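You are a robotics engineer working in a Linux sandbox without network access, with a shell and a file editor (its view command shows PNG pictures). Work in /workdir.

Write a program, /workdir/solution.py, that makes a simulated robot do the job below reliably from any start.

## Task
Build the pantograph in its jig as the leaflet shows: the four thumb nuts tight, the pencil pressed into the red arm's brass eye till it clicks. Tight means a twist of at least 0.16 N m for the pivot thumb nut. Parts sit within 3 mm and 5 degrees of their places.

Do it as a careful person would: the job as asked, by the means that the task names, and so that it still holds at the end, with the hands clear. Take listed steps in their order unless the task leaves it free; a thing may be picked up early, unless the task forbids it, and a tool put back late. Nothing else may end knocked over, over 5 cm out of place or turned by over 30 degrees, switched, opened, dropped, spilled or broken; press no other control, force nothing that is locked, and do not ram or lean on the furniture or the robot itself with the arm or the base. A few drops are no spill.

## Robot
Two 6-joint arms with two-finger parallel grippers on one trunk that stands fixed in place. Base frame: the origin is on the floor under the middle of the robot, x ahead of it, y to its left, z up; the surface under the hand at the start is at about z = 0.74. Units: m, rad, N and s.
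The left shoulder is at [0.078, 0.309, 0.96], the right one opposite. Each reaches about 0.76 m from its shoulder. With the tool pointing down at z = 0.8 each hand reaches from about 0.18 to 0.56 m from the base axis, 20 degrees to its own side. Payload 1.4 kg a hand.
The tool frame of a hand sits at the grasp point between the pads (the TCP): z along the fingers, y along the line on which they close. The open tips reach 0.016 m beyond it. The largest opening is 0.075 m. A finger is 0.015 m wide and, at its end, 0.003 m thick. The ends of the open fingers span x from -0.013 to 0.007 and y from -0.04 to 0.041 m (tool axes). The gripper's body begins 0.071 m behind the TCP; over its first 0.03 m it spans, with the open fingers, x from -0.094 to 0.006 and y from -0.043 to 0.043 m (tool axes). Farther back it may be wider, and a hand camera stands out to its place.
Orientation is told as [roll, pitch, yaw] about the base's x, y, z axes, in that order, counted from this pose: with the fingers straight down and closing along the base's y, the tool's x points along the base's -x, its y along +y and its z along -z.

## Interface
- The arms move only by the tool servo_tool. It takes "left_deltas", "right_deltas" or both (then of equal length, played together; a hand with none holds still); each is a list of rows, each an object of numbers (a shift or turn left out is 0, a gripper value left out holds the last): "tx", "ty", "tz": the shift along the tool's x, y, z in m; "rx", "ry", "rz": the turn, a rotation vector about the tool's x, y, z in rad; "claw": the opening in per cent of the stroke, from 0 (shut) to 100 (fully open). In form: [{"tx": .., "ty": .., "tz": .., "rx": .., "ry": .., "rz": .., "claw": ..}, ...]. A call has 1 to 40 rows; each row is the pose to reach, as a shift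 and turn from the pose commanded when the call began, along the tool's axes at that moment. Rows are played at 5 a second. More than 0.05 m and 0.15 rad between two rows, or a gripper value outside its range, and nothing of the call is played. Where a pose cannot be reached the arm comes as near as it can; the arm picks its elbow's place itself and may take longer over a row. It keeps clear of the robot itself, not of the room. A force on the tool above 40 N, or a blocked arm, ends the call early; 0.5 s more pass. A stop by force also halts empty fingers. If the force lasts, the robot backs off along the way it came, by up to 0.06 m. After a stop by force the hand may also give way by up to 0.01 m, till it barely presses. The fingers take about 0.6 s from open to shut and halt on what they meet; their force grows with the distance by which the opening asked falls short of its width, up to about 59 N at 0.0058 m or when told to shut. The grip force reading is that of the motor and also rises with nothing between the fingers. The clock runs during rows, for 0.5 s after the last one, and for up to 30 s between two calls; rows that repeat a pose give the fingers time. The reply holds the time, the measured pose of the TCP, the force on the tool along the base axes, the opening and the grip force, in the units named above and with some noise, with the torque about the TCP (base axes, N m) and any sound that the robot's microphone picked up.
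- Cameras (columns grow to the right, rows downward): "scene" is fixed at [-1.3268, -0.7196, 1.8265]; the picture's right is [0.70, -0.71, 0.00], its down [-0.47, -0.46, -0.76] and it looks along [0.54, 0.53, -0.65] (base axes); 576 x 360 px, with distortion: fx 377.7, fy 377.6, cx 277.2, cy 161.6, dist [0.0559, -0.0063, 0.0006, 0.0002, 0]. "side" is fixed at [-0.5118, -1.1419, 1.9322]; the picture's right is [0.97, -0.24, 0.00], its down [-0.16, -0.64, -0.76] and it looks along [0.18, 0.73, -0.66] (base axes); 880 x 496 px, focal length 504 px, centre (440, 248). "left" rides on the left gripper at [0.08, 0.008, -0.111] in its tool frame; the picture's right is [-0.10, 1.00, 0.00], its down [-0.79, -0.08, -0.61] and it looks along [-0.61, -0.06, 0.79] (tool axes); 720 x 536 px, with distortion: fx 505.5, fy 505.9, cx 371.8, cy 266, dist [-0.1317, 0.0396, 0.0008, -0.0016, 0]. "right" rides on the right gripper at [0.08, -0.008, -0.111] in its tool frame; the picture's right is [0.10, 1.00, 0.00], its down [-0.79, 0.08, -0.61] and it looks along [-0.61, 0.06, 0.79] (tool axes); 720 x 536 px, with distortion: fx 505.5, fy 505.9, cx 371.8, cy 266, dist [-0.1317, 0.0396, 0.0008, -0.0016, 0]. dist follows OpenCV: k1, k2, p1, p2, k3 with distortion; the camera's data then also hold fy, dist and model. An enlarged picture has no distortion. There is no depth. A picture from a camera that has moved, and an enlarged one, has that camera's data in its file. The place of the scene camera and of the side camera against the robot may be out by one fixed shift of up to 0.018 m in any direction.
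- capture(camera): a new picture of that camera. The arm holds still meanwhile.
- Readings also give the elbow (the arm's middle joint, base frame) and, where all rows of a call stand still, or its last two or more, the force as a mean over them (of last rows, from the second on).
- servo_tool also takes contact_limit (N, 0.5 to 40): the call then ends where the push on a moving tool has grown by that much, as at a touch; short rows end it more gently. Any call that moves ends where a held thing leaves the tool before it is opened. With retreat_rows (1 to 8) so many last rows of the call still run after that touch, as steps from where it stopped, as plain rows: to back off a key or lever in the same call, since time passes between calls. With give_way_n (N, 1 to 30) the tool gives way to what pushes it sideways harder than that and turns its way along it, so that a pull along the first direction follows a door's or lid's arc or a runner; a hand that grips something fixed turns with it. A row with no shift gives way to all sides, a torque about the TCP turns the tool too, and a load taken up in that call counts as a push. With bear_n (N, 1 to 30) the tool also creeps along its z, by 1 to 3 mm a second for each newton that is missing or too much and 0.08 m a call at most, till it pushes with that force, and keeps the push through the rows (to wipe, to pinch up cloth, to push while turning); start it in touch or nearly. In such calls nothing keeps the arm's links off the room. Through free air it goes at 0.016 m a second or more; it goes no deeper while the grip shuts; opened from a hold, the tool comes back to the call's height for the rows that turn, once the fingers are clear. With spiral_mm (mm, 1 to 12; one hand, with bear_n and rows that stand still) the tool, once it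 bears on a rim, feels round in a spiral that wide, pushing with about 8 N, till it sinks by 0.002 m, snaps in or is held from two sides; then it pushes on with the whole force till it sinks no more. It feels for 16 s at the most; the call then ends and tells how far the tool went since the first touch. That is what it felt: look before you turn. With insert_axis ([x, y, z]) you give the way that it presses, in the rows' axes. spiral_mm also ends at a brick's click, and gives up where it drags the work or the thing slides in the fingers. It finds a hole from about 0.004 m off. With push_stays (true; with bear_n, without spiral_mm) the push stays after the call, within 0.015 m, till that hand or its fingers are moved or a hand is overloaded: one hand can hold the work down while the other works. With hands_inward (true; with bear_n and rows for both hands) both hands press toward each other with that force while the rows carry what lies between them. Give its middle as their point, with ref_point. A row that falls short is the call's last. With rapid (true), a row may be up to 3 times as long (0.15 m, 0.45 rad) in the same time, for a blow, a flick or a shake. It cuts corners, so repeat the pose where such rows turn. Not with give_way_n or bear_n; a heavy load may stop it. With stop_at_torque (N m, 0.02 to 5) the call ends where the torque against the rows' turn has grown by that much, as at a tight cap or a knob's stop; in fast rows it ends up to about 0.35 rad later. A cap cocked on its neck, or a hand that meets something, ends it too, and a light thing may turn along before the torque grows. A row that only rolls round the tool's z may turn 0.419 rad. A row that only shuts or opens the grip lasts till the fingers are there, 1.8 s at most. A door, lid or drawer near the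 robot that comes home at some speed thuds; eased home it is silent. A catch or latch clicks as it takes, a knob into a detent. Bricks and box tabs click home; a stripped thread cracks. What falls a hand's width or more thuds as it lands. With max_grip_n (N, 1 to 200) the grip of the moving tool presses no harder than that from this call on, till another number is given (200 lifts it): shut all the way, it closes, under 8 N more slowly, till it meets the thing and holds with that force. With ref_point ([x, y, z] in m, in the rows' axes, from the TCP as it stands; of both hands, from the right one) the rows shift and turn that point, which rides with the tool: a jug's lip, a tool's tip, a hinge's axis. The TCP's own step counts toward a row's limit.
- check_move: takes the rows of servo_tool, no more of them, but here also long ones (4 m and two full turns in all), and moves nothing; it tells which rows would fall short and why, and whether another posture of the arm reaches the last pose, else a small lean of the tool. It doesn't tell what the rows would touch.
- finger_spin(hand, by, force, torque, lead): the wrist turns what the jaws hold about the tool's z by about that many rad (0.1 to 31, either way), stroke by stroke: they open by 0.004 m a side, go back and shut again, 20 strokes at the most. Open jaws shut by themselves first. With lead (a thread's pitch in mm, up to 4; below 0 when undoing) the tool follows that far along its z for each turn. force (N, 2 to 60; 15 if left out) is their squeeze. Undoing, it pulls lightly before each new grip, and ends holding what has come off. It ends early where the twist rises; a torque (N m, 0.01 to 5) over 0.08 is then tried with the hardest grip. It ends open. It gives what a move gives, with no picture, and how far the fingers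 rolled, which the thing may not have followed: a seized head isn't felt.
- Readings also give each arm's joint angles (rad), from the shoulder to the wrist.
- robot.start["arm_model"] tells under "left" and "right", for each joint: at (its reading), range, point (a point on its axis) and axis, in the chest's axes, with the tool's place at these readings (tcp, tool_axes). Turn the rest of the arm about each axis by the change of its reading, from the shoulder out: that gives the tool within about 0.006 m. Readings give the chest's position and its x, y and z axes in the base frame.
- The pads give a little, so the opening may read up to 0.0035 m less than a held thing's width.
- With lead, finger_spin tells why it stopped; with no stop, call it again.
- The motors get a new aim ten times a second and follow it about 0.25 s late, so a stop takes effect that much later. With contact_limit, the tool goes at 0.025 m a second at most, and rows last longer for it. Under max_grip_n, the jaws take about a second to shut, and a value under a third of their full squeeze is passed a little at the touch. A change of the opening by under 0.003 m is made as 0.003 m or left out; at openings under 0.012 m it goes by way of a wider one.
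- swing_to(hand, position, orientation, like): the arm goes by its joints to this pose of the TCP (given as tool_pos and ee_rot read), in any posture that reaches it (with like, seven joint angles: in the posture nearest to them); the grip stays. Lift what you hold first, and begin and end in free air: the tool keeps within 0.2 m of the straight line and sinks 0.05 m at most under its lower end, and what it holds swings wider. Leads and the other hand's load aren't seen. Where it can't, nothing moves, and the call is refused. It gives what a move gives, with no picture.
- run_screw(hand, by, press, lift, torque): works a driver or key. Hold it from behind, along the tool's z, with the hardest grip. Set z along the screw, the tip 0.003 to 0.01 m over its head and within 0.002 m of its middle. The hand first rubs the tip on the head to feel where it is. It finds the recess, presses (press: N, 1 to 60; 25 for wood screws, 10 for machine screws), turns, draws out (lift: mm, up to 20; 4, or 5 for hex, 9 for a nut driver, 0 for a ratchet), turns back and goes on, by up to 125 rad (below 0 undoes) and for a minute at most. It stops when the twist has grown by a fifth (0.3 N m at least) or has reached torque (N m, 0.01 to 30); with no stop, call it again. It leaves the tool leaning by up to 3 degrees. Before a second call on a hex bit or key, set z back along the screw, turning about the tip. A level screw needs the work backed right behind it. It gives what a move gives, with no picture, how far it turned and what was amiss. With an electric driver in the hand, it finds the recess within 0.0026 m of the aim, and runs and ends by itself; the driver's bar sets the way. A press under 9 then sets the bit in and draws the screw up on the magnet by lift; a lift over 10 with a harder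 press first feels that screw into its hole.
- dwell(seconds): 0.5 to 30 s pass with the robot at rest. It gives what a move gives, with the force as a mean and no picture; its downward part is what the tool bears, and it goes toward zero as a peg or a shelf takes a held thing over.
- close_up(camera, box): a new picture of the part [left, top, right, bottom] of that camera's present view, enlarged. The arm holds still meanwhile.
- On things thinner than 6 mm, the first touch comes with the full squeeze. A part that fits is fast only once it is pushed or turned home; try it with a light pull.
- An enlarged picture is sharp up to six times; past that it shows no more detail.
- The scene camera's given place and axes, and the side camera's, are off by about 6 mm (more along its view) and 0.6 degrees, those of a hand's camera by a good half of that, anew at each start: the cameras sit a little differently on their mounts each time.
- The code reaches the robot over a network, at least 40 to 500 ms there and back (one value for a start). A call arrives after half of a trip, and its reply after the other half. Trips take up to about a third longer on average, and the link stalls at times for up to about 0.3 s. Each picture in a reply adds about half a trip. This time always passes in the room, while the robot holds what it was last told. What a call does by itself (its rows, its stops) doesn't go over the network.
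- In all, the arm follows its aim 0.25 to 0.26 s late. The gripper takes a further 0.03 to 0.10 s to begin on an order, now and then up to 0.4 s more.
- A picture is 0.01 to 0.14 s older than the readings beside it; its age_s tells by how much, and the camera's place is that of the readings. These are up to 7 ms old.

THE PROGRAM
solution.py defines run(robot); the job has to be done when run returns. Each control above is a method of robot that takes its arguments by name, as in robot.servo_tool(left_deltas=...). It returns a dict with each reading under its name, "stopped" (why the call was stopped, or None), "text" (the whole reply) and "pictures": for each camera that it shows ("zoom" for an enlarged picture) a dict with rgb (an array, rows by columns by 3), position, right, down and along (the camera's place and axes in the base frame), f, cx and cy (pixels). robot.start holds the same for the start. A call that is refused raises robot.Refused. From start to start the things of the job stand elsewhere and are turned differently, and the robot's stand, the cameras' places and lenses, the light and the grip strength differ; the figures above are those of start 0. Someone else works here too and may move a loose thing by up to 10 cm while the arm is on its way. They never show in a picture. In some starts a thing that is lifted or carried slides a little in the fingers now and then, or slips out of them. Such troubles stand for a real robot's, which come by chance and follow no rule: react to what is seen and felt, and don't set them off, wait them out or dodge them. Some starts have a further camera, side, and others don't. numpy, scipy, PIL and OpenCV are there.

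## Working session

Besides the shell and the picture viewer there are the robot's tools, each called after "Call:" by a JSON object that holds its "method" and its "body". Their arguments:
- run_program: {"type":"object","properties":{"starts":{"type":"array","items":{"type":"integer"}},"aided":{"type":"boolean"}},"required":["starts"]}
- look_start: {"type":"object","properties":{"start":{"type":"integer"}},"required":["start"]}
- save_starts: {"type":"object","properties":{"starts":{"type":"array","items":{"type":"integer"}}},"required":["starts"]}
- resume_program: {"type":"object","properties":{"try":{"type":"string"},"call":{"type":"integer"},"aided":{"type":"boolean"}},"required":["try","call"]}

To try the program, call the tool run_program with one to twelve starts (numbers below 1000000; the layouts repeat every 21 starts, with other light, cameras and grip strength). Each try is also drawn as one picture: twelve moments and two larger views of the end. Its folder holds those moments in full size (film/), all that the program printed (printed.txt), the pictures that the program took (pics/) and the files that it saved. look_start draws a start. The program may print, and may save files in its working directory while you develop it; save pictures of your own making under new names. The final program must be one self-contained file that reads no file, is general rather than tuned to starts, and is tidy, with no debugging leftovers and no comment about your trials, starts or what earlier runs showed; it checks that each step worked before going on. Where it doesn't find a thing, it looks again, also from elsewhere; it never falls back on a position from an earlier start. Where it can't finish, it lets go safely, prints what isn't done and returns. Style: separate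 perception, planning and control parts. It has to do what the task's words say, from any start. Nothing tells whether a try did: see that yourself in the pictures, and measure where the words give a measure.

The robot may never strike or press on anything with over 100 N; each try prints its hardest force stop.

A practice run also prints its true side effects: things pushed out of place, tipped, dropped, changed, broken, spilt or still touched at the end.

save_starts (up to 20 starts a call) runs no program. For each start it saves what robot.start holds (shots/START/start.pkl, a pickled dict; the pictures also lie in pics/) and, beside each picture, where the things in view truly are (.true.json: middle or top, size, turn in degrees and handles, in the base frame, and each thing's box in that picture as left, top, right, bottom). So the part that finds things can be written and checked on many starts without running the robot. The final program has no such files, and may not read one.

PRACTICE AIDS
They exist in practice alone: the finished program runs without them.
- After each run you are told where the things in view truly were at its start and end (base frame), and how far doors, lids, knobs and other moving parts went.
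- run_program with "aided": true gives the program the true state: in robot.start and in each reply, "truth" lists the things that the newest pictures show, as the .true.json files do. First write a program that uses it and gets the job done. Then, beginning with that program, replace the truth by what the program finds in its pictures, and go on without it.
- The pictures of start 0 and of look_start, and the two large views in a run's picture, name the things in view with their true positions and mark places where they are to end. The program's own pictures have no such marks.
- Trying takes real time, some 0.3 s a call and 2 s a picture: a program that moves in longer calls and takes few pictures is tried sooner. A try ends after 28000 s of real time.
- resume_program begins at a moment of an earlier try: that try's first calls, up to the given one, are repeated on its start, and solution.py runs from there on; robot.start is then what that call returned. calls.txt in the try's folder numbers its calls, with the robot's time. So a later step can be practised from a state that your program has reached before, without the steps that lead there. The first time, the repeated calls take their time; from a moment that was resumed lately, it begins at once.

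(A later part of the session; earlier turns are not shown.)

View /workdir/m1.png

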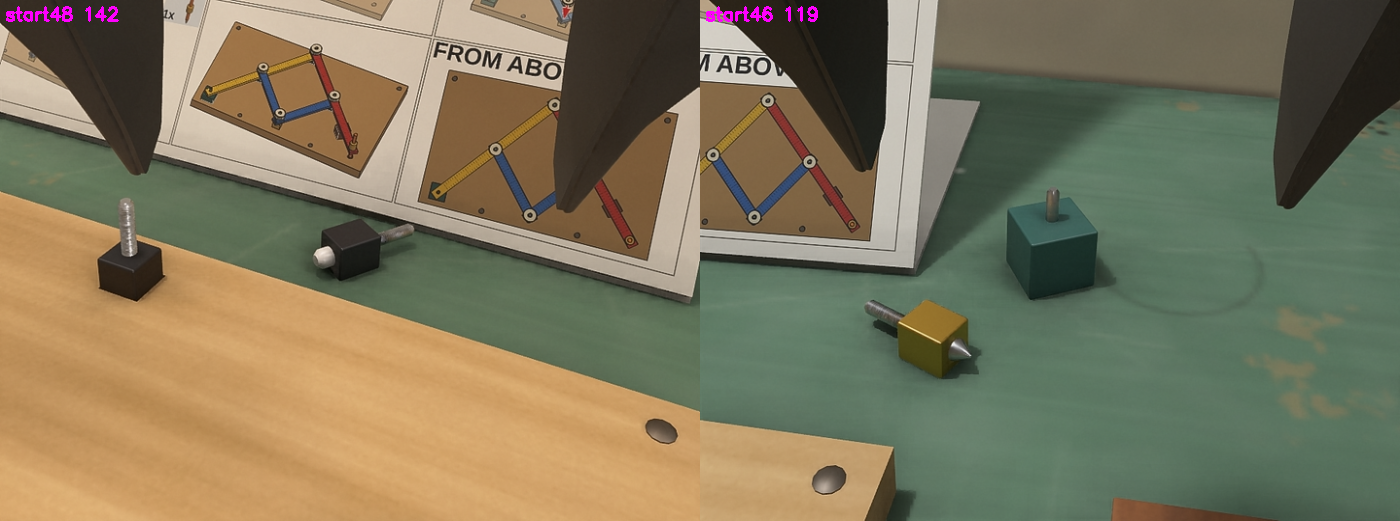

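```bash
cd /workdir; wc -l src/*.py; cat src/10_geometry.py src/15_shapes.py src/20_things.py src/25_robot.py
```

```text
   150 src/10_geometry.py
   156 src/15_shapes.py
    91 src/20_things.py
   108 src/25_robot.py
   177 src/30_vision.py
    72 src/35_jig.py
   217 src/40_parts.py
    80 src/45_calibration.py
   238 src/50_scene.py
    62 src/60_terrain.py
    87 src/62_grasps.py
   220 src/64_planner.py
   222 src/70_arm.py
   222 src/80_worker.py
   151 src/85_skills.py
   251 src/90_job.py
  2504 total
import contextlib
import copy
import functools
import itertools
from collections import Counter, namedtuple

import cv2
import numpy as np
from scipy.spatial import ConvexHull
from scipy.spatial.transform import Rotation

# ----------------------------------------------------------------------------
# Geometry. Poses are 4 x 4 matrices, twists are (shift, turn) in a pose's own axes.
# ----------------------------------------------------------------------------

X, Y, Z = np.eye(3)
DOWN = np.diag([-1.0, 1.0, -1.0])


def unit(v):
    v = np.asarray(v, float)
    return v / (np.linalg.norm(v, axis=-1, keepdims=True) + 1e-12)


def norm(v):
    return float(np.linalg.norm(v))


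def wrap(angle, period=2 * np.pi):
    return (angle + period / 2) % period - period / 2


def rot(vector):
    return cv2.Rodrigues(np.asarray(vector, float))[0]


def rotvec(R):
    return Rotation.from_matrix(R).as_rotvec()


def rx(a):
    c, s = np.cos(a), np.sin(a)
    return np.array([[1, 0, 0], [0, c, -s], [0, s, c]])


def ry(a):
    c, s = np.cos(a), np.sin(a)
    return np.array([[c, 0, s], [0, 1, 0], [-s, 0, c]])


def rz(a):
    c, s = np.cos(a), np.sin(a)
    return np.array([[c, -s, 0], [s, c, 0], [0, 0, 1]])


def pose(t=(0, 0, 0), R=None):
    T = np.eye(4)
    T[:3, 3] = t
    if R is not None:
        T[:3, :3] = R
    return T


def inv(T):
    return pose(-T[:3, :3].T @ T[:3, 3], T[:3, :3].T)


def apply(T, points):
    return np.asarray(points, float) @ T[:3, :3].T + T[:3, 3]


def shifted(T, shift):
    return pose(T[:3, 3] + shift, T[:3, :3])


def turned(T, vector, about):
    """T turned by a rotation vector about a point, both in the outer frame."""
    R = rot(vector)
    return pose(about + R @ (T[:3, 3] - about), R @ T[:3, :3])


def between(start, end, share):
    turn = rotvec(end[:3, :3] @ start[:3, :3].T)
    return pose(start[:3, 3] + (end - start)[:3, 3] * share, rot(turn * share) @ start[:3, :3])


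def from_twist(twist):
    return pose(twist[:3], rot(twist[3:]))


def to_twist(T):
    return np.r_[T[:3, 3], rotvec(T[:3, :3])]


def adjoint(T):
    """Carries twists from T's own axes to the outer frame."""
    R = T[:3, :3]
    return np.block([[R, np.cross(T[:3, 3], R.T).T], [np.zeros((3, 3)), R]])


def spread(shift, turn):
    """Covariance of a twist from its standard deviations."""
    return np.diag(np.r_[np.ones(3) * shift, np.ones(3) * turn] ** 2)


def heading(v):
    return float(np.arctan2(v[1], v[0]))


def level(angle):
    return np.array([np.cos(angle), np.sin(angle), 0.0])


def angle_between(a, b):
    return float(np.arccos(np.clip(unit(a) @ unit(b), -1, 1)))


def box_corners(low, high):
    return np.array(list(itertools.product(*zip(low, high))), float)


class Solid:
    """A convex body, as its corners and its faces: inside, normals @ point < offsets."""

    def __init__(self, corners):
        self.corners = np.array(corners, float)
        planes = np.unique(np.round(ConvexHull(self.corners).equations, 7), axis=0)
        self.normals, self.offsets = planes[:, :3], -planes[:, 3]
        self.middle = self.corners.mean(0)
        self.radius = np.linalg.norm(self.corners - self.middle, axis=1).max()

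    def at(self, T):
        other = object.__new__(Solid)
        other.corners, other.middle, other.radius = apply(T, self.corners), apply(T, self.middle), self.radius
        other.normals = self.normals @ T[:3, :3].T
        other.offsets = self.offsets + other.normals @ T[:3, 3]
        return other

    def distance(self, points):
        """How far points lie outside at least; negative inside."""
        return (points @ self.normals.T - self.offsets).max(-1)

    def hides(self, points, eye, grow=0.0):
        """Whether the body lies between each point and the eye."""
        room = self.offsets + grow - points @ self.normals.T
        rate = (eye - points) @ self.normals.T
        share = room / np.where(abs(rate) < 1e-12, 1e-12, rate)
        enter = np.where(rate <= -1e-12, share, 0).max(-1)
        leave = np.where(rate > -1e-12, share, 1).min(-1)
        return enter < leave
# ----------------------------------------------------------------------------
# Shapes, and the edges that they show to an eye
# ----------------------------------------------------------------------------

Edges = namedtuple("Edges", "point tangent inward colour")
ANY, DARK, LIGHT = (0, 0, 0), (-1, -1, -1), (1, 1, 1)


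def join(parts):
    return Edges(*(np.concatenate(column) for column in zip(*parts)))


def some(edges, keep):
    return Edges(*(column[keep] for column in edges))


def moved(edges, T):
    R = T[:3, :3]
    return Edges(apply(T, edges.point), edges.tangent @ R.T, edges.inward @ R.T, edges.colour)


def line_edges(a, b, inward, count, colour=ANY, trim=0.1):
    """Samples of a straight edge. colour is how the inside differs from the outside, if known."""
    a, b = np.array(a, float), np.array(b, float)
    along = np.linspace(trim, 1 - trim, count)[:, None]
    return Edges(a + (b - a) * along, *(np.tile(unit(v), (count, 1)) for v in (b - a, inward, colour)))


def outline_edges(corners, count, colour=ANY, trim=0.15):
    corners = np.array(corners, float)
    middle = corners.mean(0)
    return join([line_edges(a, b, middle - (a + b) / 2, count, colour, trim)
                 for a, b in zip(corners, np.roll(corners, -1, 0))])


def ring_edges(centre, radius, count, colour=ANY):
    a = (np.arange(count) + 0.5) / count * 2 * np.pi
    out = np.c_[np.cos(a), np.sin(a), 0 * a]
    return Edges(centre + radius * out, np.cross(Z, out), -out, np.tile(unit(colour), (count, 1)))


def square(centre, side):
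    return centre + side / 2 * np.array([[-1, -1, 0], [1, -1, 0], [1, 1, 0], [-1, 1, 0]])


class Block:
    """A box about the z axis, with rounded edges."""

    def __init__(self, stuff, length, width, bottom, top, colour=ANY, rounding=0.0, creases=False):
        self.stuff = stuff
        self.centre = Z * (bottom + top) / 2
        self.half = np.array([length, width, top - bottom]) / 2
        self.colour, self.rounding, self.creases = colour, rounding, creases
        self.solid = Solid(box_corners(self.centre - self.half, self.centre + self.half))

    def edges(self, eye):
        core, parts = self.half - self.rounding, []
        for k, a, b in itertools.product(range(3), (-1, 1), (-1, 1)):
            i, j = (k + 1) % 3, (k + 2) % 3
            axis, first, second = np.eye(3)[k], a * np.eye(3)[i], b * np.eye(3)[j]
            middle = self.centre + (first + second) * core
            facing = [(eye - middle) @ side > self.rounding for side in (first, second)]
            if facing[0] != facing[1]:
                out, colour = unit(np.cross(axis, eye - middle)), self.colour
                out *= np.sign(out @ (first + second))
            elif facing[0] and self.creases:
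                out, colour = unit(first + second), ANY
            else:
                continue
            middle = middle + out * self.rounding
            inward = -out if facing[0] != facing[1] else first - second
            count = int(np.clip(core[k] / 0.001, 3, 30))
            parts.append(line_edges(middle - axis * core[k], middle + axis * core[k], inward, count, colour,
                                    min(0.25, 0.0008 / core[k])))
        return join(parts)


class Round:
    """A cylinder or cone about the z axis. ends tells which of its two rims show as edges."""

    def __init__(self, stuff, bottom, top, lower, upper=None, colour=ANY, ends=(True, True), creases=False):
        self.stuff = stuff
        self.rims = ((bottom, lower), (top, lower if upper is None else upper))
        self.colour, self.ends, self.creases = colour, ends, creases
        self.solid = Solid(np.vstack([ring_edges(Z * z, max(r, 1e-4), 12).point for z, r in self.rims]))

    def edges(self, eye):
        (bottom, lower), (top, upper) = self.rims
        slope = (upper - lower) / (top - bottom)
        limit = (lower + slope * (eye[2] - bottom)) / max(norm(eye[:2]), 1e-6)
        parts = [line_edges(X, Y, Z, 0)]
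        if abs(limit) < 1:
            for side in (-1, 1):
                out = level(heading(eye) + side * np.arccos(limit))
                parts.append(line_edges(Z * bottom + out * lower, Z * top + out * upper, -out,
                                        int(np.clip((top - bottom) / 0.0018, 1, 20)), self.colour, 0.15))
        for (z, radius), sign, shown in zip(self.rims, (-1, 1), self.ends):
            if shown:
                ring = ring_edges(Z * z, radius, int(np.clip(radius / 0.0004, 8, 36)), self.colour)
                wall = -ring.inward @ level(heading(eye)) > limit
                if (eye[2] - z) * sign > 0:
                    parts.append(some(ring, ~wall | self.creases))
                else:
                    parts.append(some(ring._replace(inward=ring.inward * 0.1 - sign * Z), wall))
        return join(parts)


class Mark:
    """A round hole or rim in a top face."""
    solid = None

    def __init__(self, centre, radius):
        self.centre = np.array(centre, float)
        self.ring = ring_edges(self.centre, radius, int(np.clip(radius / 0.0003, 14, 36)))

    def edges(self, eye):
        return some(self.ring, np.full(len(self.ring.point), unit(eye - self.centre)[2] > 0.2))


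def skin(solid, spacing):
    """Points all over a body's surface."""
    points = []
    for triangle in solid.corners[ConvexHull(solid.corners).simplices]:
        count = int(np.linalg.norm(triangle - np.roll(triangle, 1, 0), axis=1).max() / spacing * 1.5) + 1
        points += [np.array([i, j, count - i - j]) @ triangle / count for i in range(count + 1) for j in range(count + 1 - i)]
    points = np.vstack([solid.corners, points])
    first = np.unique(np.round(points / spacing), axis=0, return_index=True)[1]
    return points[np.union1d(first, np.arange(len(solid.corners)))]


class Shape:
    """Pieces that make up a thing. Its true edges may lie off theirs by the roughness."""

    def __init__(self, *pieces, roughness=0.0002):
        self.pieces, self.roughness = pieces, roughness
        self.solids = [piece.solid for piece in pieces if piece.solid]
        self.corners = np.vstack([solid.corners for solid in self.solids])
        self.skin = np.vstack([skin(solid, 0.006) for solid in self.solids])
        self.middle = (self.corners.min(0) + self.corners.max(0)) / 2

    def fine_skin(self):
        return np.vstack([skin(solid, 0.002) for solid in self.solids])

    def edges(self, eye):
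        parts = []
        for piece in self.pieces:
            edges = piece.edges(eye)
            for solid in self.solids:
                if solid is not piece.solid:
                    edges = some(edges, ~solid.hides(edges.point, eye, -0.0002))
            parts.append(edges)
        return join(parts)

    def at(self, T):
        return [solid.at(T) for solid in self.solids]
# ----------------------------------------------------------------------------
# The things of the job. The jig's frame lies on its top, in the tracer post's socket.
# A part's frame lies in the middle of its underside.
# ----------------------------------------------------------------------------

TABLE = 0.74
JIG_THICKNESS = 0.02
PITCH = 0.14
RISE = PITCH * np.sin(np.radians(50))
SEAT = {"tracer": np.array([0, 0, 0.0]), "left": np.array([RISE, 0.09, 0]),
        "right": np.array([RISE, -0.09, 0]), "far": np.array([2 * RISE, 0, 0]),
        "anchor": np.array([0, 0.18, 0]), "pencil": np.array([0, -0.18, 0])}
POST_SEATS = ("far", "left", "right", "tracer")
BOARD = np.array([[RISE - 0.135, -0.215, 0], [RISE + 0.135, -0.215, 0],
                  [RISE + 0.135, 0.215, 0], [RISE - 0.135, 0.215, 0]])
SCREWS = np.array([[-0.01475, 0.09, 0], [-0.01475, -0.09, 0], [RISE + 0.12, 0.2, 0], [RISE + 0.12, -0.2, 0]])
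PROP = pose((0.040, -0.146, 0), rz(np.radians(40)))
WORK_AREA = np.array([[-0.2, -0.56], [0.48, 0.54]])
CLUTTER_HEIGHT = 0.22

SHOULDER = 0.030
STUD_TOP = 0.054
ARM_THICKNESS = 0.006
NUT_HEIGHT = 0.014
NUT_WIDTH = 0.026
WHEEL = 0.009
REST_TOP = TABLE + 0.016


def stud(top, chamfer, tip):
    return (Round("steel", SHOULDER, top - chamfer, 0.00275, ends=(False, False)),
            Round("steel", top - chamfer, top, 0.00275, tip, ends=(False, True)))


def bar(stuff, holes, eye=()):
    """An arm with holes at the given pitches from its middle, and perhaps the two rims of an eye."""
    rims = [(hole, 0.0033) for hole in holes] + [(1, radius) for radius in eye]
    return Shape(Block(stuff, -2 * PITCH * holes[0] + 0.024, 0.018, 0, ARM_THICKNESS),
                 *(Mark((PITCH * hole, 0, ARM_THICKNESS), radius) for hole, radius in rims))


COLLAR = 0.041
PENCIL = (Round("gold", COLLAR, 0.056, 0.008, creases=True), Round("gold", 0.015, COLLAR, 0.00375, ends=(False, False)),
          Round("gold", 0.056, 0.081, 0.00375, ends=(False, True), creases=True),
          Round("wood", 0, 0.015, 0.0003, 0.00375, creases=True))
SHAPES = {
    "pivot post": Shape(Block("black", 0.0177, 0.0177, 0.008, SHOULDER, DARK, 0.0008),
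                        Round("white", 0.002, 0.008, 0.0042, 0.005, ends=(False, False)),
                        Round("white", 0, 0.002, 0.002, 0.0042, ends=(False, False)), *stud(STUD_TOP, 0.0012, 0.0018)),
    "tracer post": Shape(Block("gold", 0.0177, 0.0177, 0.008, SHOULDER, ANY, 0.0008),
                         Round("steel", 0, 0.008, 0.0001, 0.0042, ends=(False, False)), *stud(STUD_TOP, 0.0012, 0.0018)),
    "anchor block": Shape(Block("teal", 0.032, 0.032, 0, SHOULDER, ANY, 0.0008, creases=True), *stud(0.046, 0.002, 0.0016)),
    "thumb nut": Shape(Round("white", 0.0045, NUT_HEIGHT, 0.0128, ends=(True, False)),
                       Round("white", 0, 0.0045, 0.008, ends=(True, False)),
                       Mark(Z * NUT_HEIGHT, 0.01225), Mark(Z * NUT_HEIGHT, 0.0039), roughness=0.00025),
    "anchor arm": bar("yellow", (-1, 0, 1)),
    "link arm": bar("blue", (-0.5, 0.5)),
    "pencil arm": bar("red", (-1, 0), eye=(0.004, 0.0085)),
    "pencil": Shape(*PENCIL),
    "pencil in stand": Shape(*PENCIL, Block("brown", 0.044, 0.044, -0.003, 0.041)),
    "pencil stand": Shape(Block("brown", 0.044, 0.044, -0.003, 0.041)),
    "post holder": Shape(Block("brown", 0.1, 0.13, 0, 0.018)),
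    "board": Shape(Block("wood", 0.27, 0.43, -JIG_THICKNESS, 0)),
    "rail": Shape(Block("brown", 0.016, 0.06, -0.008, 0)),
    "prop": Shape(Block("brown", 0.024, 0.03, 0, 0.02, DARK)),
}
BARS = ("anchor arm", "link arm", "pencil arm")
POSTS = ("pivot post", "tracer post")


SEATED = -0.016
LOWER, UPPER, TOP = SEATED + SHOULDER + ARM_THICKNESS * np.arange(3)
Step = namedtuple("Step", "name kind place studs")


def bar_step(name, kind, height, *studs, end=None):
    first, last = SEAT[end or studs[0]], SEAT[studs[-1]]
    return Step(name, kind, pose((first + last) / 2 + Z * height, rz(heading(first - last))), studs)


NUT_STEPS = [Step(seat + " nut", "thumb nut", pose(SEAT[seat] + Z * TOP), (seat,)) for seat in POST_SEATS]
LEAFLET = (
    [Step(seat, "pivot post", pose(SEAT[seat] + Z * SEATED), ()) for seat in ("far", "left", "right")],
    [Step(seat, kind, pose(SEAT[seat] + Z * SEATED), ()) for seat, kind in (("anchor", "anchor block"), ("tracer", "tracer post"))],
    [bar_step("yellow arm", "anchor arm", LOWER, "anchor", "left", "far"),
     bar_step("lower link", "link arm", LOWER, "tracer", "right")],
    [bar_step("red arm", "pencil arm", UPPER, "right", "far", end="pencil"),
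     bar_step("upper link", "link arm", UPPER, "tracer", "left")],
    NUT_STEPS,
    [Step("pencil", "pencil", pose(SEAT["pencil"] + Z * (TOP - COLLAR)), ())],
    [Step(step.studs[0] + " joint", "joint", step.place, step.studs) for step in NUT_STEPS])
# ----------------------------------------------------------------------------
# The robot: its gripper's shape and its arms' kinematics
# ----------------------------------------------------------------------------

STROKE = 0.075
FINGER_PIECES = [np.array(points) / 1000 for points in (
    [(7.3, 0, 12.8), (7.3, 2.2, 12.8), (-7, 0, 15), (-7, 3, 15), (7.5, 0, -16), (7.5, 7, -16),
     (-31, 0, -16), (-31, 6, -16)],
    [(7.5, 0, -16), (7.5, 7, -16), (-31, 0, -16), (-31, 6, -16), (8, 0, -71), (8, 24, -71), (8, 24, -55),
     (-66, 0, -50), (-66, 8, -50), (-94, 0, -66), (-94, 12, -66)])]
FINGER_SOLIDS = {side: [Solid(piece * (1, side, 1)) for piece in FINGER_PIECES] for side in (-1, 1)}
PALM = Solid(box_corners((-0.096, -0.048, -0.105), (0.010, 0.048, -0.068)))
RAIL = Solid(box_corners((-0.02, -0.075, -0.09), (0.011, 0.075, -0.066)))
WRIST = Solid(box_corners((-0.085, -0.04, -0.21), (-0.005, 0.04, -0.105)))
CAMERA_BODY = Solid(box_corners((-0.016, -0.02, -0.022), (0.008, 0.02, 0.003))).at(pose((0.08, 0, -0.111), ry(-0.657)))
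HAND_OUTLINE = np.vstack([skin(PALM, 0.03), skin(RAIL, 0.03), skin(WRIST, 0.04), skin(CAMERA_BODY, 0.03),
                          box_corners((0, -0.045, -0.03), (0, 0.045, 0.015))])

HARD_RANGE = np.array([[-2.58, 3.01], [-1.53, 2.05], [0.45, 3.05], [-1.53, 1.53], [0.04, 3.1], [-2.05, 2.05]])
JOINT_RANGE = HARD_RANGE + np.outer([0.03, 0.05, 0.08, 0.04, 0.04, 0.04], [1, -1])
LINKS = np.array([(0.02, 0, 0), (0, 0, 0.264), (-0.06, 0, 0.245), (0, 0, 0.074), (0, 0, 0), (0.044, 0, 0.1663)])
LINK_MASSES = ((1, 1.4, (0, 0, 0.13)), (2, 1.0, (-0.05, 0, 0.12)), (3, 0.45, (0, 0, 0.05)),
               (4, 0.4, (0, 0, 0)), (5, 0.8, (0, 0, 0.07)))


def fingers(opening):
    return [solid.at(pose(Y * side * opening / 2)) for side in (-1, 1) for solid in FINGER_SOLIDS[side]]


def finger_edges(opening):
    """The fingers' outer front edges and their ends, in the tool's frame."""
    parts = []
    for side in (-1, 1):
        tip, knee, bend, root = (np.array([(7.25, 1.57, 12.8), (7.3, 6.8, -16.4), (7.5, 7.2, -16.4), (7.55, 23.3, -54.9)])
                                 / 1000 + Y * opening / 2) * (1, side, 1)
        parts += [line_edges(tip, knee, -side * Y, 14, DARK, 0.08), line_edges(bend, root, -side * Y, 14, DARK, 0.12),
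                  line_edges(tip, tip - side * Y * 0.002, -Z, 3, DARK, 0.3)]
    return join(parts)


def tool_turn(yaw, lean):
    """Fingers down, then leaning ahead by lean with the camera behind and low, then turned by yaw."""
    return rz(yaw) @ ry(-lean) @ DOWN


class Chain:
    """An arm's six joints, as the motors' readings have them."""

    def __init__(self, side, shoulder):
        self.side, self.shoulder = side, np.array(shoulder, float)
        self.axes = np.array([Z * side, Y, Y, Y, X * side, Z * side])

    def frames(self, q):
        s, T, frames = self.side, pose(self.shoulder), []
        for R, link in zip((rz(s * q[0]), ry(q[1]), ry(q[2]), ry(q[3]), rx(s * (q[4] - np.pi / 2)), rz(s * q[5])), LINKS):
            frames.append(pose(T[:3, 3], T[:3, :3] @ R))
            T = pose(apply(frames[-1], link), frames[-1][:3, :3])
        return np.array(frames + [T])

    def tool(self, q):
        return self.frames(q)[6]

    def jacobian(self, q, point=(0, 0, 0)):
        """How a point of the tool shifts and turns with each joint, in the base's axes."""
        frames = self.frames(q)
        axes = np.einsum("jab,jb->ja", frames[:6, :3, :3], self.axes)
        return np.vstack([np.cross(axes, apply(frames[6], point) - frames[:6, :3, 3]).T, axes.T])

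    def weight(self, q):
        """The torque of the arm's own weight on each joint."""
        frames = self.frames(q)
        axes = np.einsum("jab,jb->ja", frames[:6, :3, :3], self.axes)
        torque = np.zeros(6)
        for link, mass, centre in LINK_MASSES:
            arm = apply(frames[link], centre) - frames[:6, :3, 3]
            torque += 9.81 * mass * (arm[:, 0] * axes[:, 1] - arm[:, 1] * axes[:, 0]) * (np.arange(6) <= link)
        return torque

    def body_room(self, q):
        """How far the hand is from the plate and the foot on which the arm stands."""
        x, y, z = (apply(self.tool(q), HAND_OUTLINE) - self.shoulder).T
        plate = np.maximum.reduce([x - 0.12, -self.side * y - 0.148, abs(z + 0.1265) - 0.0075])
        return min(plate.min(), np.maximum(np.hypot(x, y) - 0.05, z - 0.051).min())

    def joints(self, T):
        """Joint angles for tool poses. A pose out of reach gives a straight elbow."""
        R = T[..., :3, :3]
        wrist = T[..., :3, 3] - R @ LINKS[5] - self.shoulder
        azimuth = np.arctan2(wrist[..., 1], wrist[..., 0])
        c, s = np.cos(azimuth)[..., None], np.sin(azimuth)[..., None]
        out, across, up = c * R[..., 0, :] + s * R[..., 1, :], c * R[..., 1, :] - s * R[..., 0, :], R[..., 2, :]
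        pitch = np.arctan2(out[..., 2], up[..., 2]) % (2 * np.pi)
        c, s = np.cos(pitch)[..., None], np.sin(pitch)[..., None]
        first, last = c * out - s * up, s * out + c * up
        roll, spin = np.arctan2(-across[..., 2], last[..., 2]), np.arctan2(-first[..., 1], first[..., 0])
        r = np.hypot(wrist[..., 0], wrist[..., 1]) - LINKS[0, 0] - LINKS[3, 2] * np.sin(pitch)
        z = wrist[..., 2] - LINKS[3, 2] * np.cos(pitch)
        upper, lower = LINKS[1, 2], norm(LINKS[2])
        bend = np.arccos(np.clip((r * r + z * z - upper ** 2 - lower ** 2) / (2 * upper * lower), -1, 1))
        shoulder = np.arctan2(r, z) - np.arctan2(lower * np.sin(bend), upper + lower * np.cos(bend))
        elbow = bend + np.arctan2(-LINKS[2, 0], LINKS[2, 2])
        return np.stack([self.side * azimuth, shoulder, elbow, pitch - shoulder - elbow,
                         self.side * roll + np.pi / 2, self.side * spin], -1)


def joint_room(q):
    """How far the joints are from their nearest limit."""
    return np.minimum(q - JOINT_RANGE[:, 0], JOINT_RANGE[:, 1] - q).min(-1)
```

```bash
cd /workdir; cat src/60_terrain.py src/62_grasps.py
```

```text
# ----------------------------------------------------------------------------
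# Planning: the room that the hand has over the table
# ----------------------------------------------------------------------------

MARGINS = (0.001, 0.003, 0.006, 0.012, 0.02)


FINGER_SKINS = [skin(solid, spacing) for solid, spacing in zip(FINGER_SOLIDS[1], (0.004, 0.009))]
BODY_SKIN = np.vstack([skin(PALM, 0.013), skin(WRIST, 0.025), skin(CAMERA_BODY, 0.009)])


def hand_points(opening):
    """Points on the fingertips, and on the rest of the hand."""
    tips, roots = (np.vstack([(points + Y * opening / 2) * (1, side, 1) for side in (-1, 1)]) for points in FINGER_SKINS)
    return tips, np.vstack([roots, BODY_SKIN])


class Terrain:
    """The height of all that stands on the table, also widened by each of the margins."""
    CELL = 0.002
    ORIGIN = np.array([-0.35, -0.75])
    SIZE = (500, 850)

    def __init__(self, scene, without=None):
        self.to_jig = inv(scene.jig)
        self.height = np.full(self.SIZE, TABLE, np.float32)
        self.height[:, int((WORK_AREA[1, 1] - self.ORIGIN[1]) / self.CELL):] = TABLE + CLUTTER_HEIGHT
        paper = cv2.resize(scene.paper().astype(np.uint8), self.SIZE[::-1], interpolation=cv2.INTER_NEAREST)
        self.height = np.maximum(self.height, TABLE + np.minimum(cv2.distanceTransform(paper, cv2.DIST_L2, 3) * 0.006, 0.3))
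        for solid in scene.fixtures() + [s for thing in scene.things if thing is not without for s in thing.solids]:
            outline = cv2.convexHull((self.cells(solid.corners)[:, ::-1] * 8).round().astype(np.int32))
            mask = cv2.fillConvexPoly(np.zeros(self.SIZE, np.uint8), outline, 1, shift=3) > 0
            self.height[mask] = np.maximum(self.height[mask], solid.corners[:, 2].max())
        self.widened = np.stack([cv2.dilate(self.height, cv2.getStructuringElement(
            cv2.MORPH_ELLIPSE, (2 * int(margin / self.CELL) + 1,) * 2)).ravel() for margin in MARGINS], 1)

    def cells(self, points):
        return (points @ self.to_jig[:2, :3].T + self.to_jig[:2, 3] - self.ORIGIN) / self.CELL

    def over(self, points):
        """How high points are over the terrain, for each margin."""
        cells = np.clip(self.cells(points) + 0.5, 0, np.subtract(self.SIZE, 1)).astype(int)
        return points[..., 2:] - self.widened[cells[..., 0] * self.SIZE[1] + cells[..., 1]]

    def rested(self, shape, T):
        """T, raised out of what it lies on."""
        points = apply(T, shape.skin)
        sunk = -self.over(points[points[:, 2] < points[:, 2].min() + 0.002])[:, 0]
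        return shifted(T, Z * sunk[sunk < 0.006].max(initial=0))

    def crowding(self, tools, opening):
        """The cost of the hand's nearness to things at many poses; infinite where it would touch."""
        tips, body = hand_points(opening)
        costs = []
        for batch in np.array_split(tools, len(tools) // 200 + 1):
            tip_room, body_room = (self.over(np.einsum("nab,pb->npa", batch[:, :3, :3], points) + batch[:, None, :3, 3]).min(1)
                                   for points in (tips, body))
            costs.append((tip_room[:, :4] < (0.0005, 0.001, 0.0015, 0.002)) @ (1e6, 1.5, 0.6, 0.2)
                         + (body_room[:, 1:] < (0.002, 0.005, 0.008, 0.012)) @ (1e6, 2.0, 0.6, 0.2))
        costs = np.concatenate(costs)
        return np.where(costs < 1e5, costs, np.inf)

# ----------------------------------------------------------------------------
# Planning: how each part may be held
# ----------------------------------------------------------------------------

Grasp = namedtuple("Grasp", "tool point width round cost rough", defaults=[False])
TIP_OUTLINE = np.array([(7.3, 12.8), (-7, 15), (-31, -16), (7.5, -16)]) / 1000
WHEEL_DEPTH = 0.005
LEANS = np.radians([-42, -32, -20, -10, 0, 10, 20, 28, 35, 41, 46, 50, 54, 58, 62, 65, 68, 71])


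def pad_point(lean, depth):
    """The middle of a leaning pad, at a given height over its lowest corner."""
    height = TIP_OUTLINE @ (np.sin(lean), np.cos(lean))
    height = height.max() - height - depth
    ends = [a + (b - a) * p / (p - q) for a, b, p, q in zip(TIP_OUTLINE, np.roll(TIP_OUTLINE, 1, 0), height, np.roll(height, 1))
            if p * q < 0]
    tip = TIP_OUTLINE[:2].mean(0)
    x, z = np.mean([tip + (end - tip) * min(1, 0.02 / norm(end - tip)) for end in ends], 0)
    return np.array([x, 0, z])


def grasps_at(point, width, depth, is_round, yaws=(0,), cost=0.0, lying=0):
    """Grasps at a point of a part, for all leans. lying is 1 or -1 for the two ways along a part on its side."""
    point = np.array(point, float)
    found = []
    for yaw, lean in itertools.product(yaws, LEANS):
        R = tool_turn(yaw, lean + lying * np.pi / 2)
        found.append(Grasp(pose(point - R @ pad_point(lean, depth), R), point, width, is_round, cost))
    return found


def pad_tool(point, lean, yaw, depth):
    """The tool's pose with the middle of its pads at a point, and their lowest corner a given depth under it."""
    R = tool_turn(yaw, lean)
    return pose(point - R @ pad_point(lean, depth), R)


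def pinches(points, tips):
    """For places of the TCP, how the pads would close on points; all is in the tool's axes.

    Tells the middle and the width of what they catch, and how far off they may be and still find it about as wide.
    """
    planes = ConvexHull(TIP_OUTLINE).equations
    outside = (points[:, ::2] @ planes[:, :2].T + planes[:, 2] - (tips[:, ::2] @ planes[:, :2].T)[:, None]).max(2)
    widest, *cores = (np.array([np.where(outside < edge, side * points[:, 1], -9).max(1) for side in (1, -1)])
                      for edge in (0.002, -0.002, -0.003, -0.004, -0.005))
    leeway = sum((core > -9).all(0) & (widest - core < 0.003).all(0) for core in cores)
    return (widest[0] - widest[1]) / 2, widest.sum(0), leeway


@functools.cache
def grasps_of(kind):
    quarter = np.arange(6) * np.pi / 12
    if kind in POSTS:
        return (grasps_at(Z * 0.045, 0.006, 0.009, True, quarter, 0.6) + grasps_at(Z * 0.026, 0.018, 0.005, False)
                + sum((grasps_at(Z * 0.046, 0.006, 0.006, True, cost=2, lying=way)
                       + grasps_at(Z * 0.025, 0.018, 0.005, False, cost=0.2, lying=way)
                       + grasps_at(Z * 0.019, 0.018, 0.005, False, lying=way) for way in (-1, 1)), []))
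    if kind == "anchor block":
        return (grasps_at(Z * 0.04, 0.006, 0.007, True, quarter, 1) + grasps_at(Z * 0.026, 0.032, 0.005, False)
                + sum((grasps_at(Z * 0.039, 0.006, 0.006, True, cost=2, lying=way)
                       + grasps_at(Z * 0.025, 0.032, 0.005, False, lying=way) for way in (-1, 1)), []))
    if kind == "thumb nut":
        return grasps_at(Z * WHEEL, NUT_WIDTH, WHEEL_DEPTH, True)
    if kind in BARS:
        # The camera should look steeply down on one hole, a little behind the fingers.
        offsets = {-0.028: 0, -0.04: 0.4, 0.02: 4} if kind == "link arm" else {0.03: 0, 0.042: 0.2, -0.098: 2.5, -0.035: 4}
        return sum((grasps_at((way * x, 0, z), 0.018, depth, False, (np.arccos(way),), cost + shallow)
                    for way in (1, -1) for x, cost in offsets.items()
                    for z, depth, shallow in ((0.003, 0.006, 0), (0.004, 0.003, 1.5))), [])
    return (grasps_at(Z * 0.072, 0.008, 0.008, True)
            + sum((grasps_at(Z * 0.066, 0.008, 0.004, True, cost=0.5, lying=way)
                   + grasps_at(Z * 0.047, 0.016, 0.005, True, lying=way) for way in (-1, 1)), []))


@functools.cache
def symmetries_of(kind):
    """The turns about its own axis that leave a part as it is."""
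    count = 1 if kind in BARS else 4 if kind in POSTS + ("anchor block",) else 24
    return np.array([pose(R=rz(2 * np.pi * k / count)) for k in range(count)])


def nearest_alike(kind, T, other):
    """Of the poses in which a part looks as at T, the nearest to another."""
    alike = T @ symmetries_of(kind)
    return alike[np.einsum("nab,ab->n", alike[:, :3, :3], other[:3, :3]).argmax()]
```

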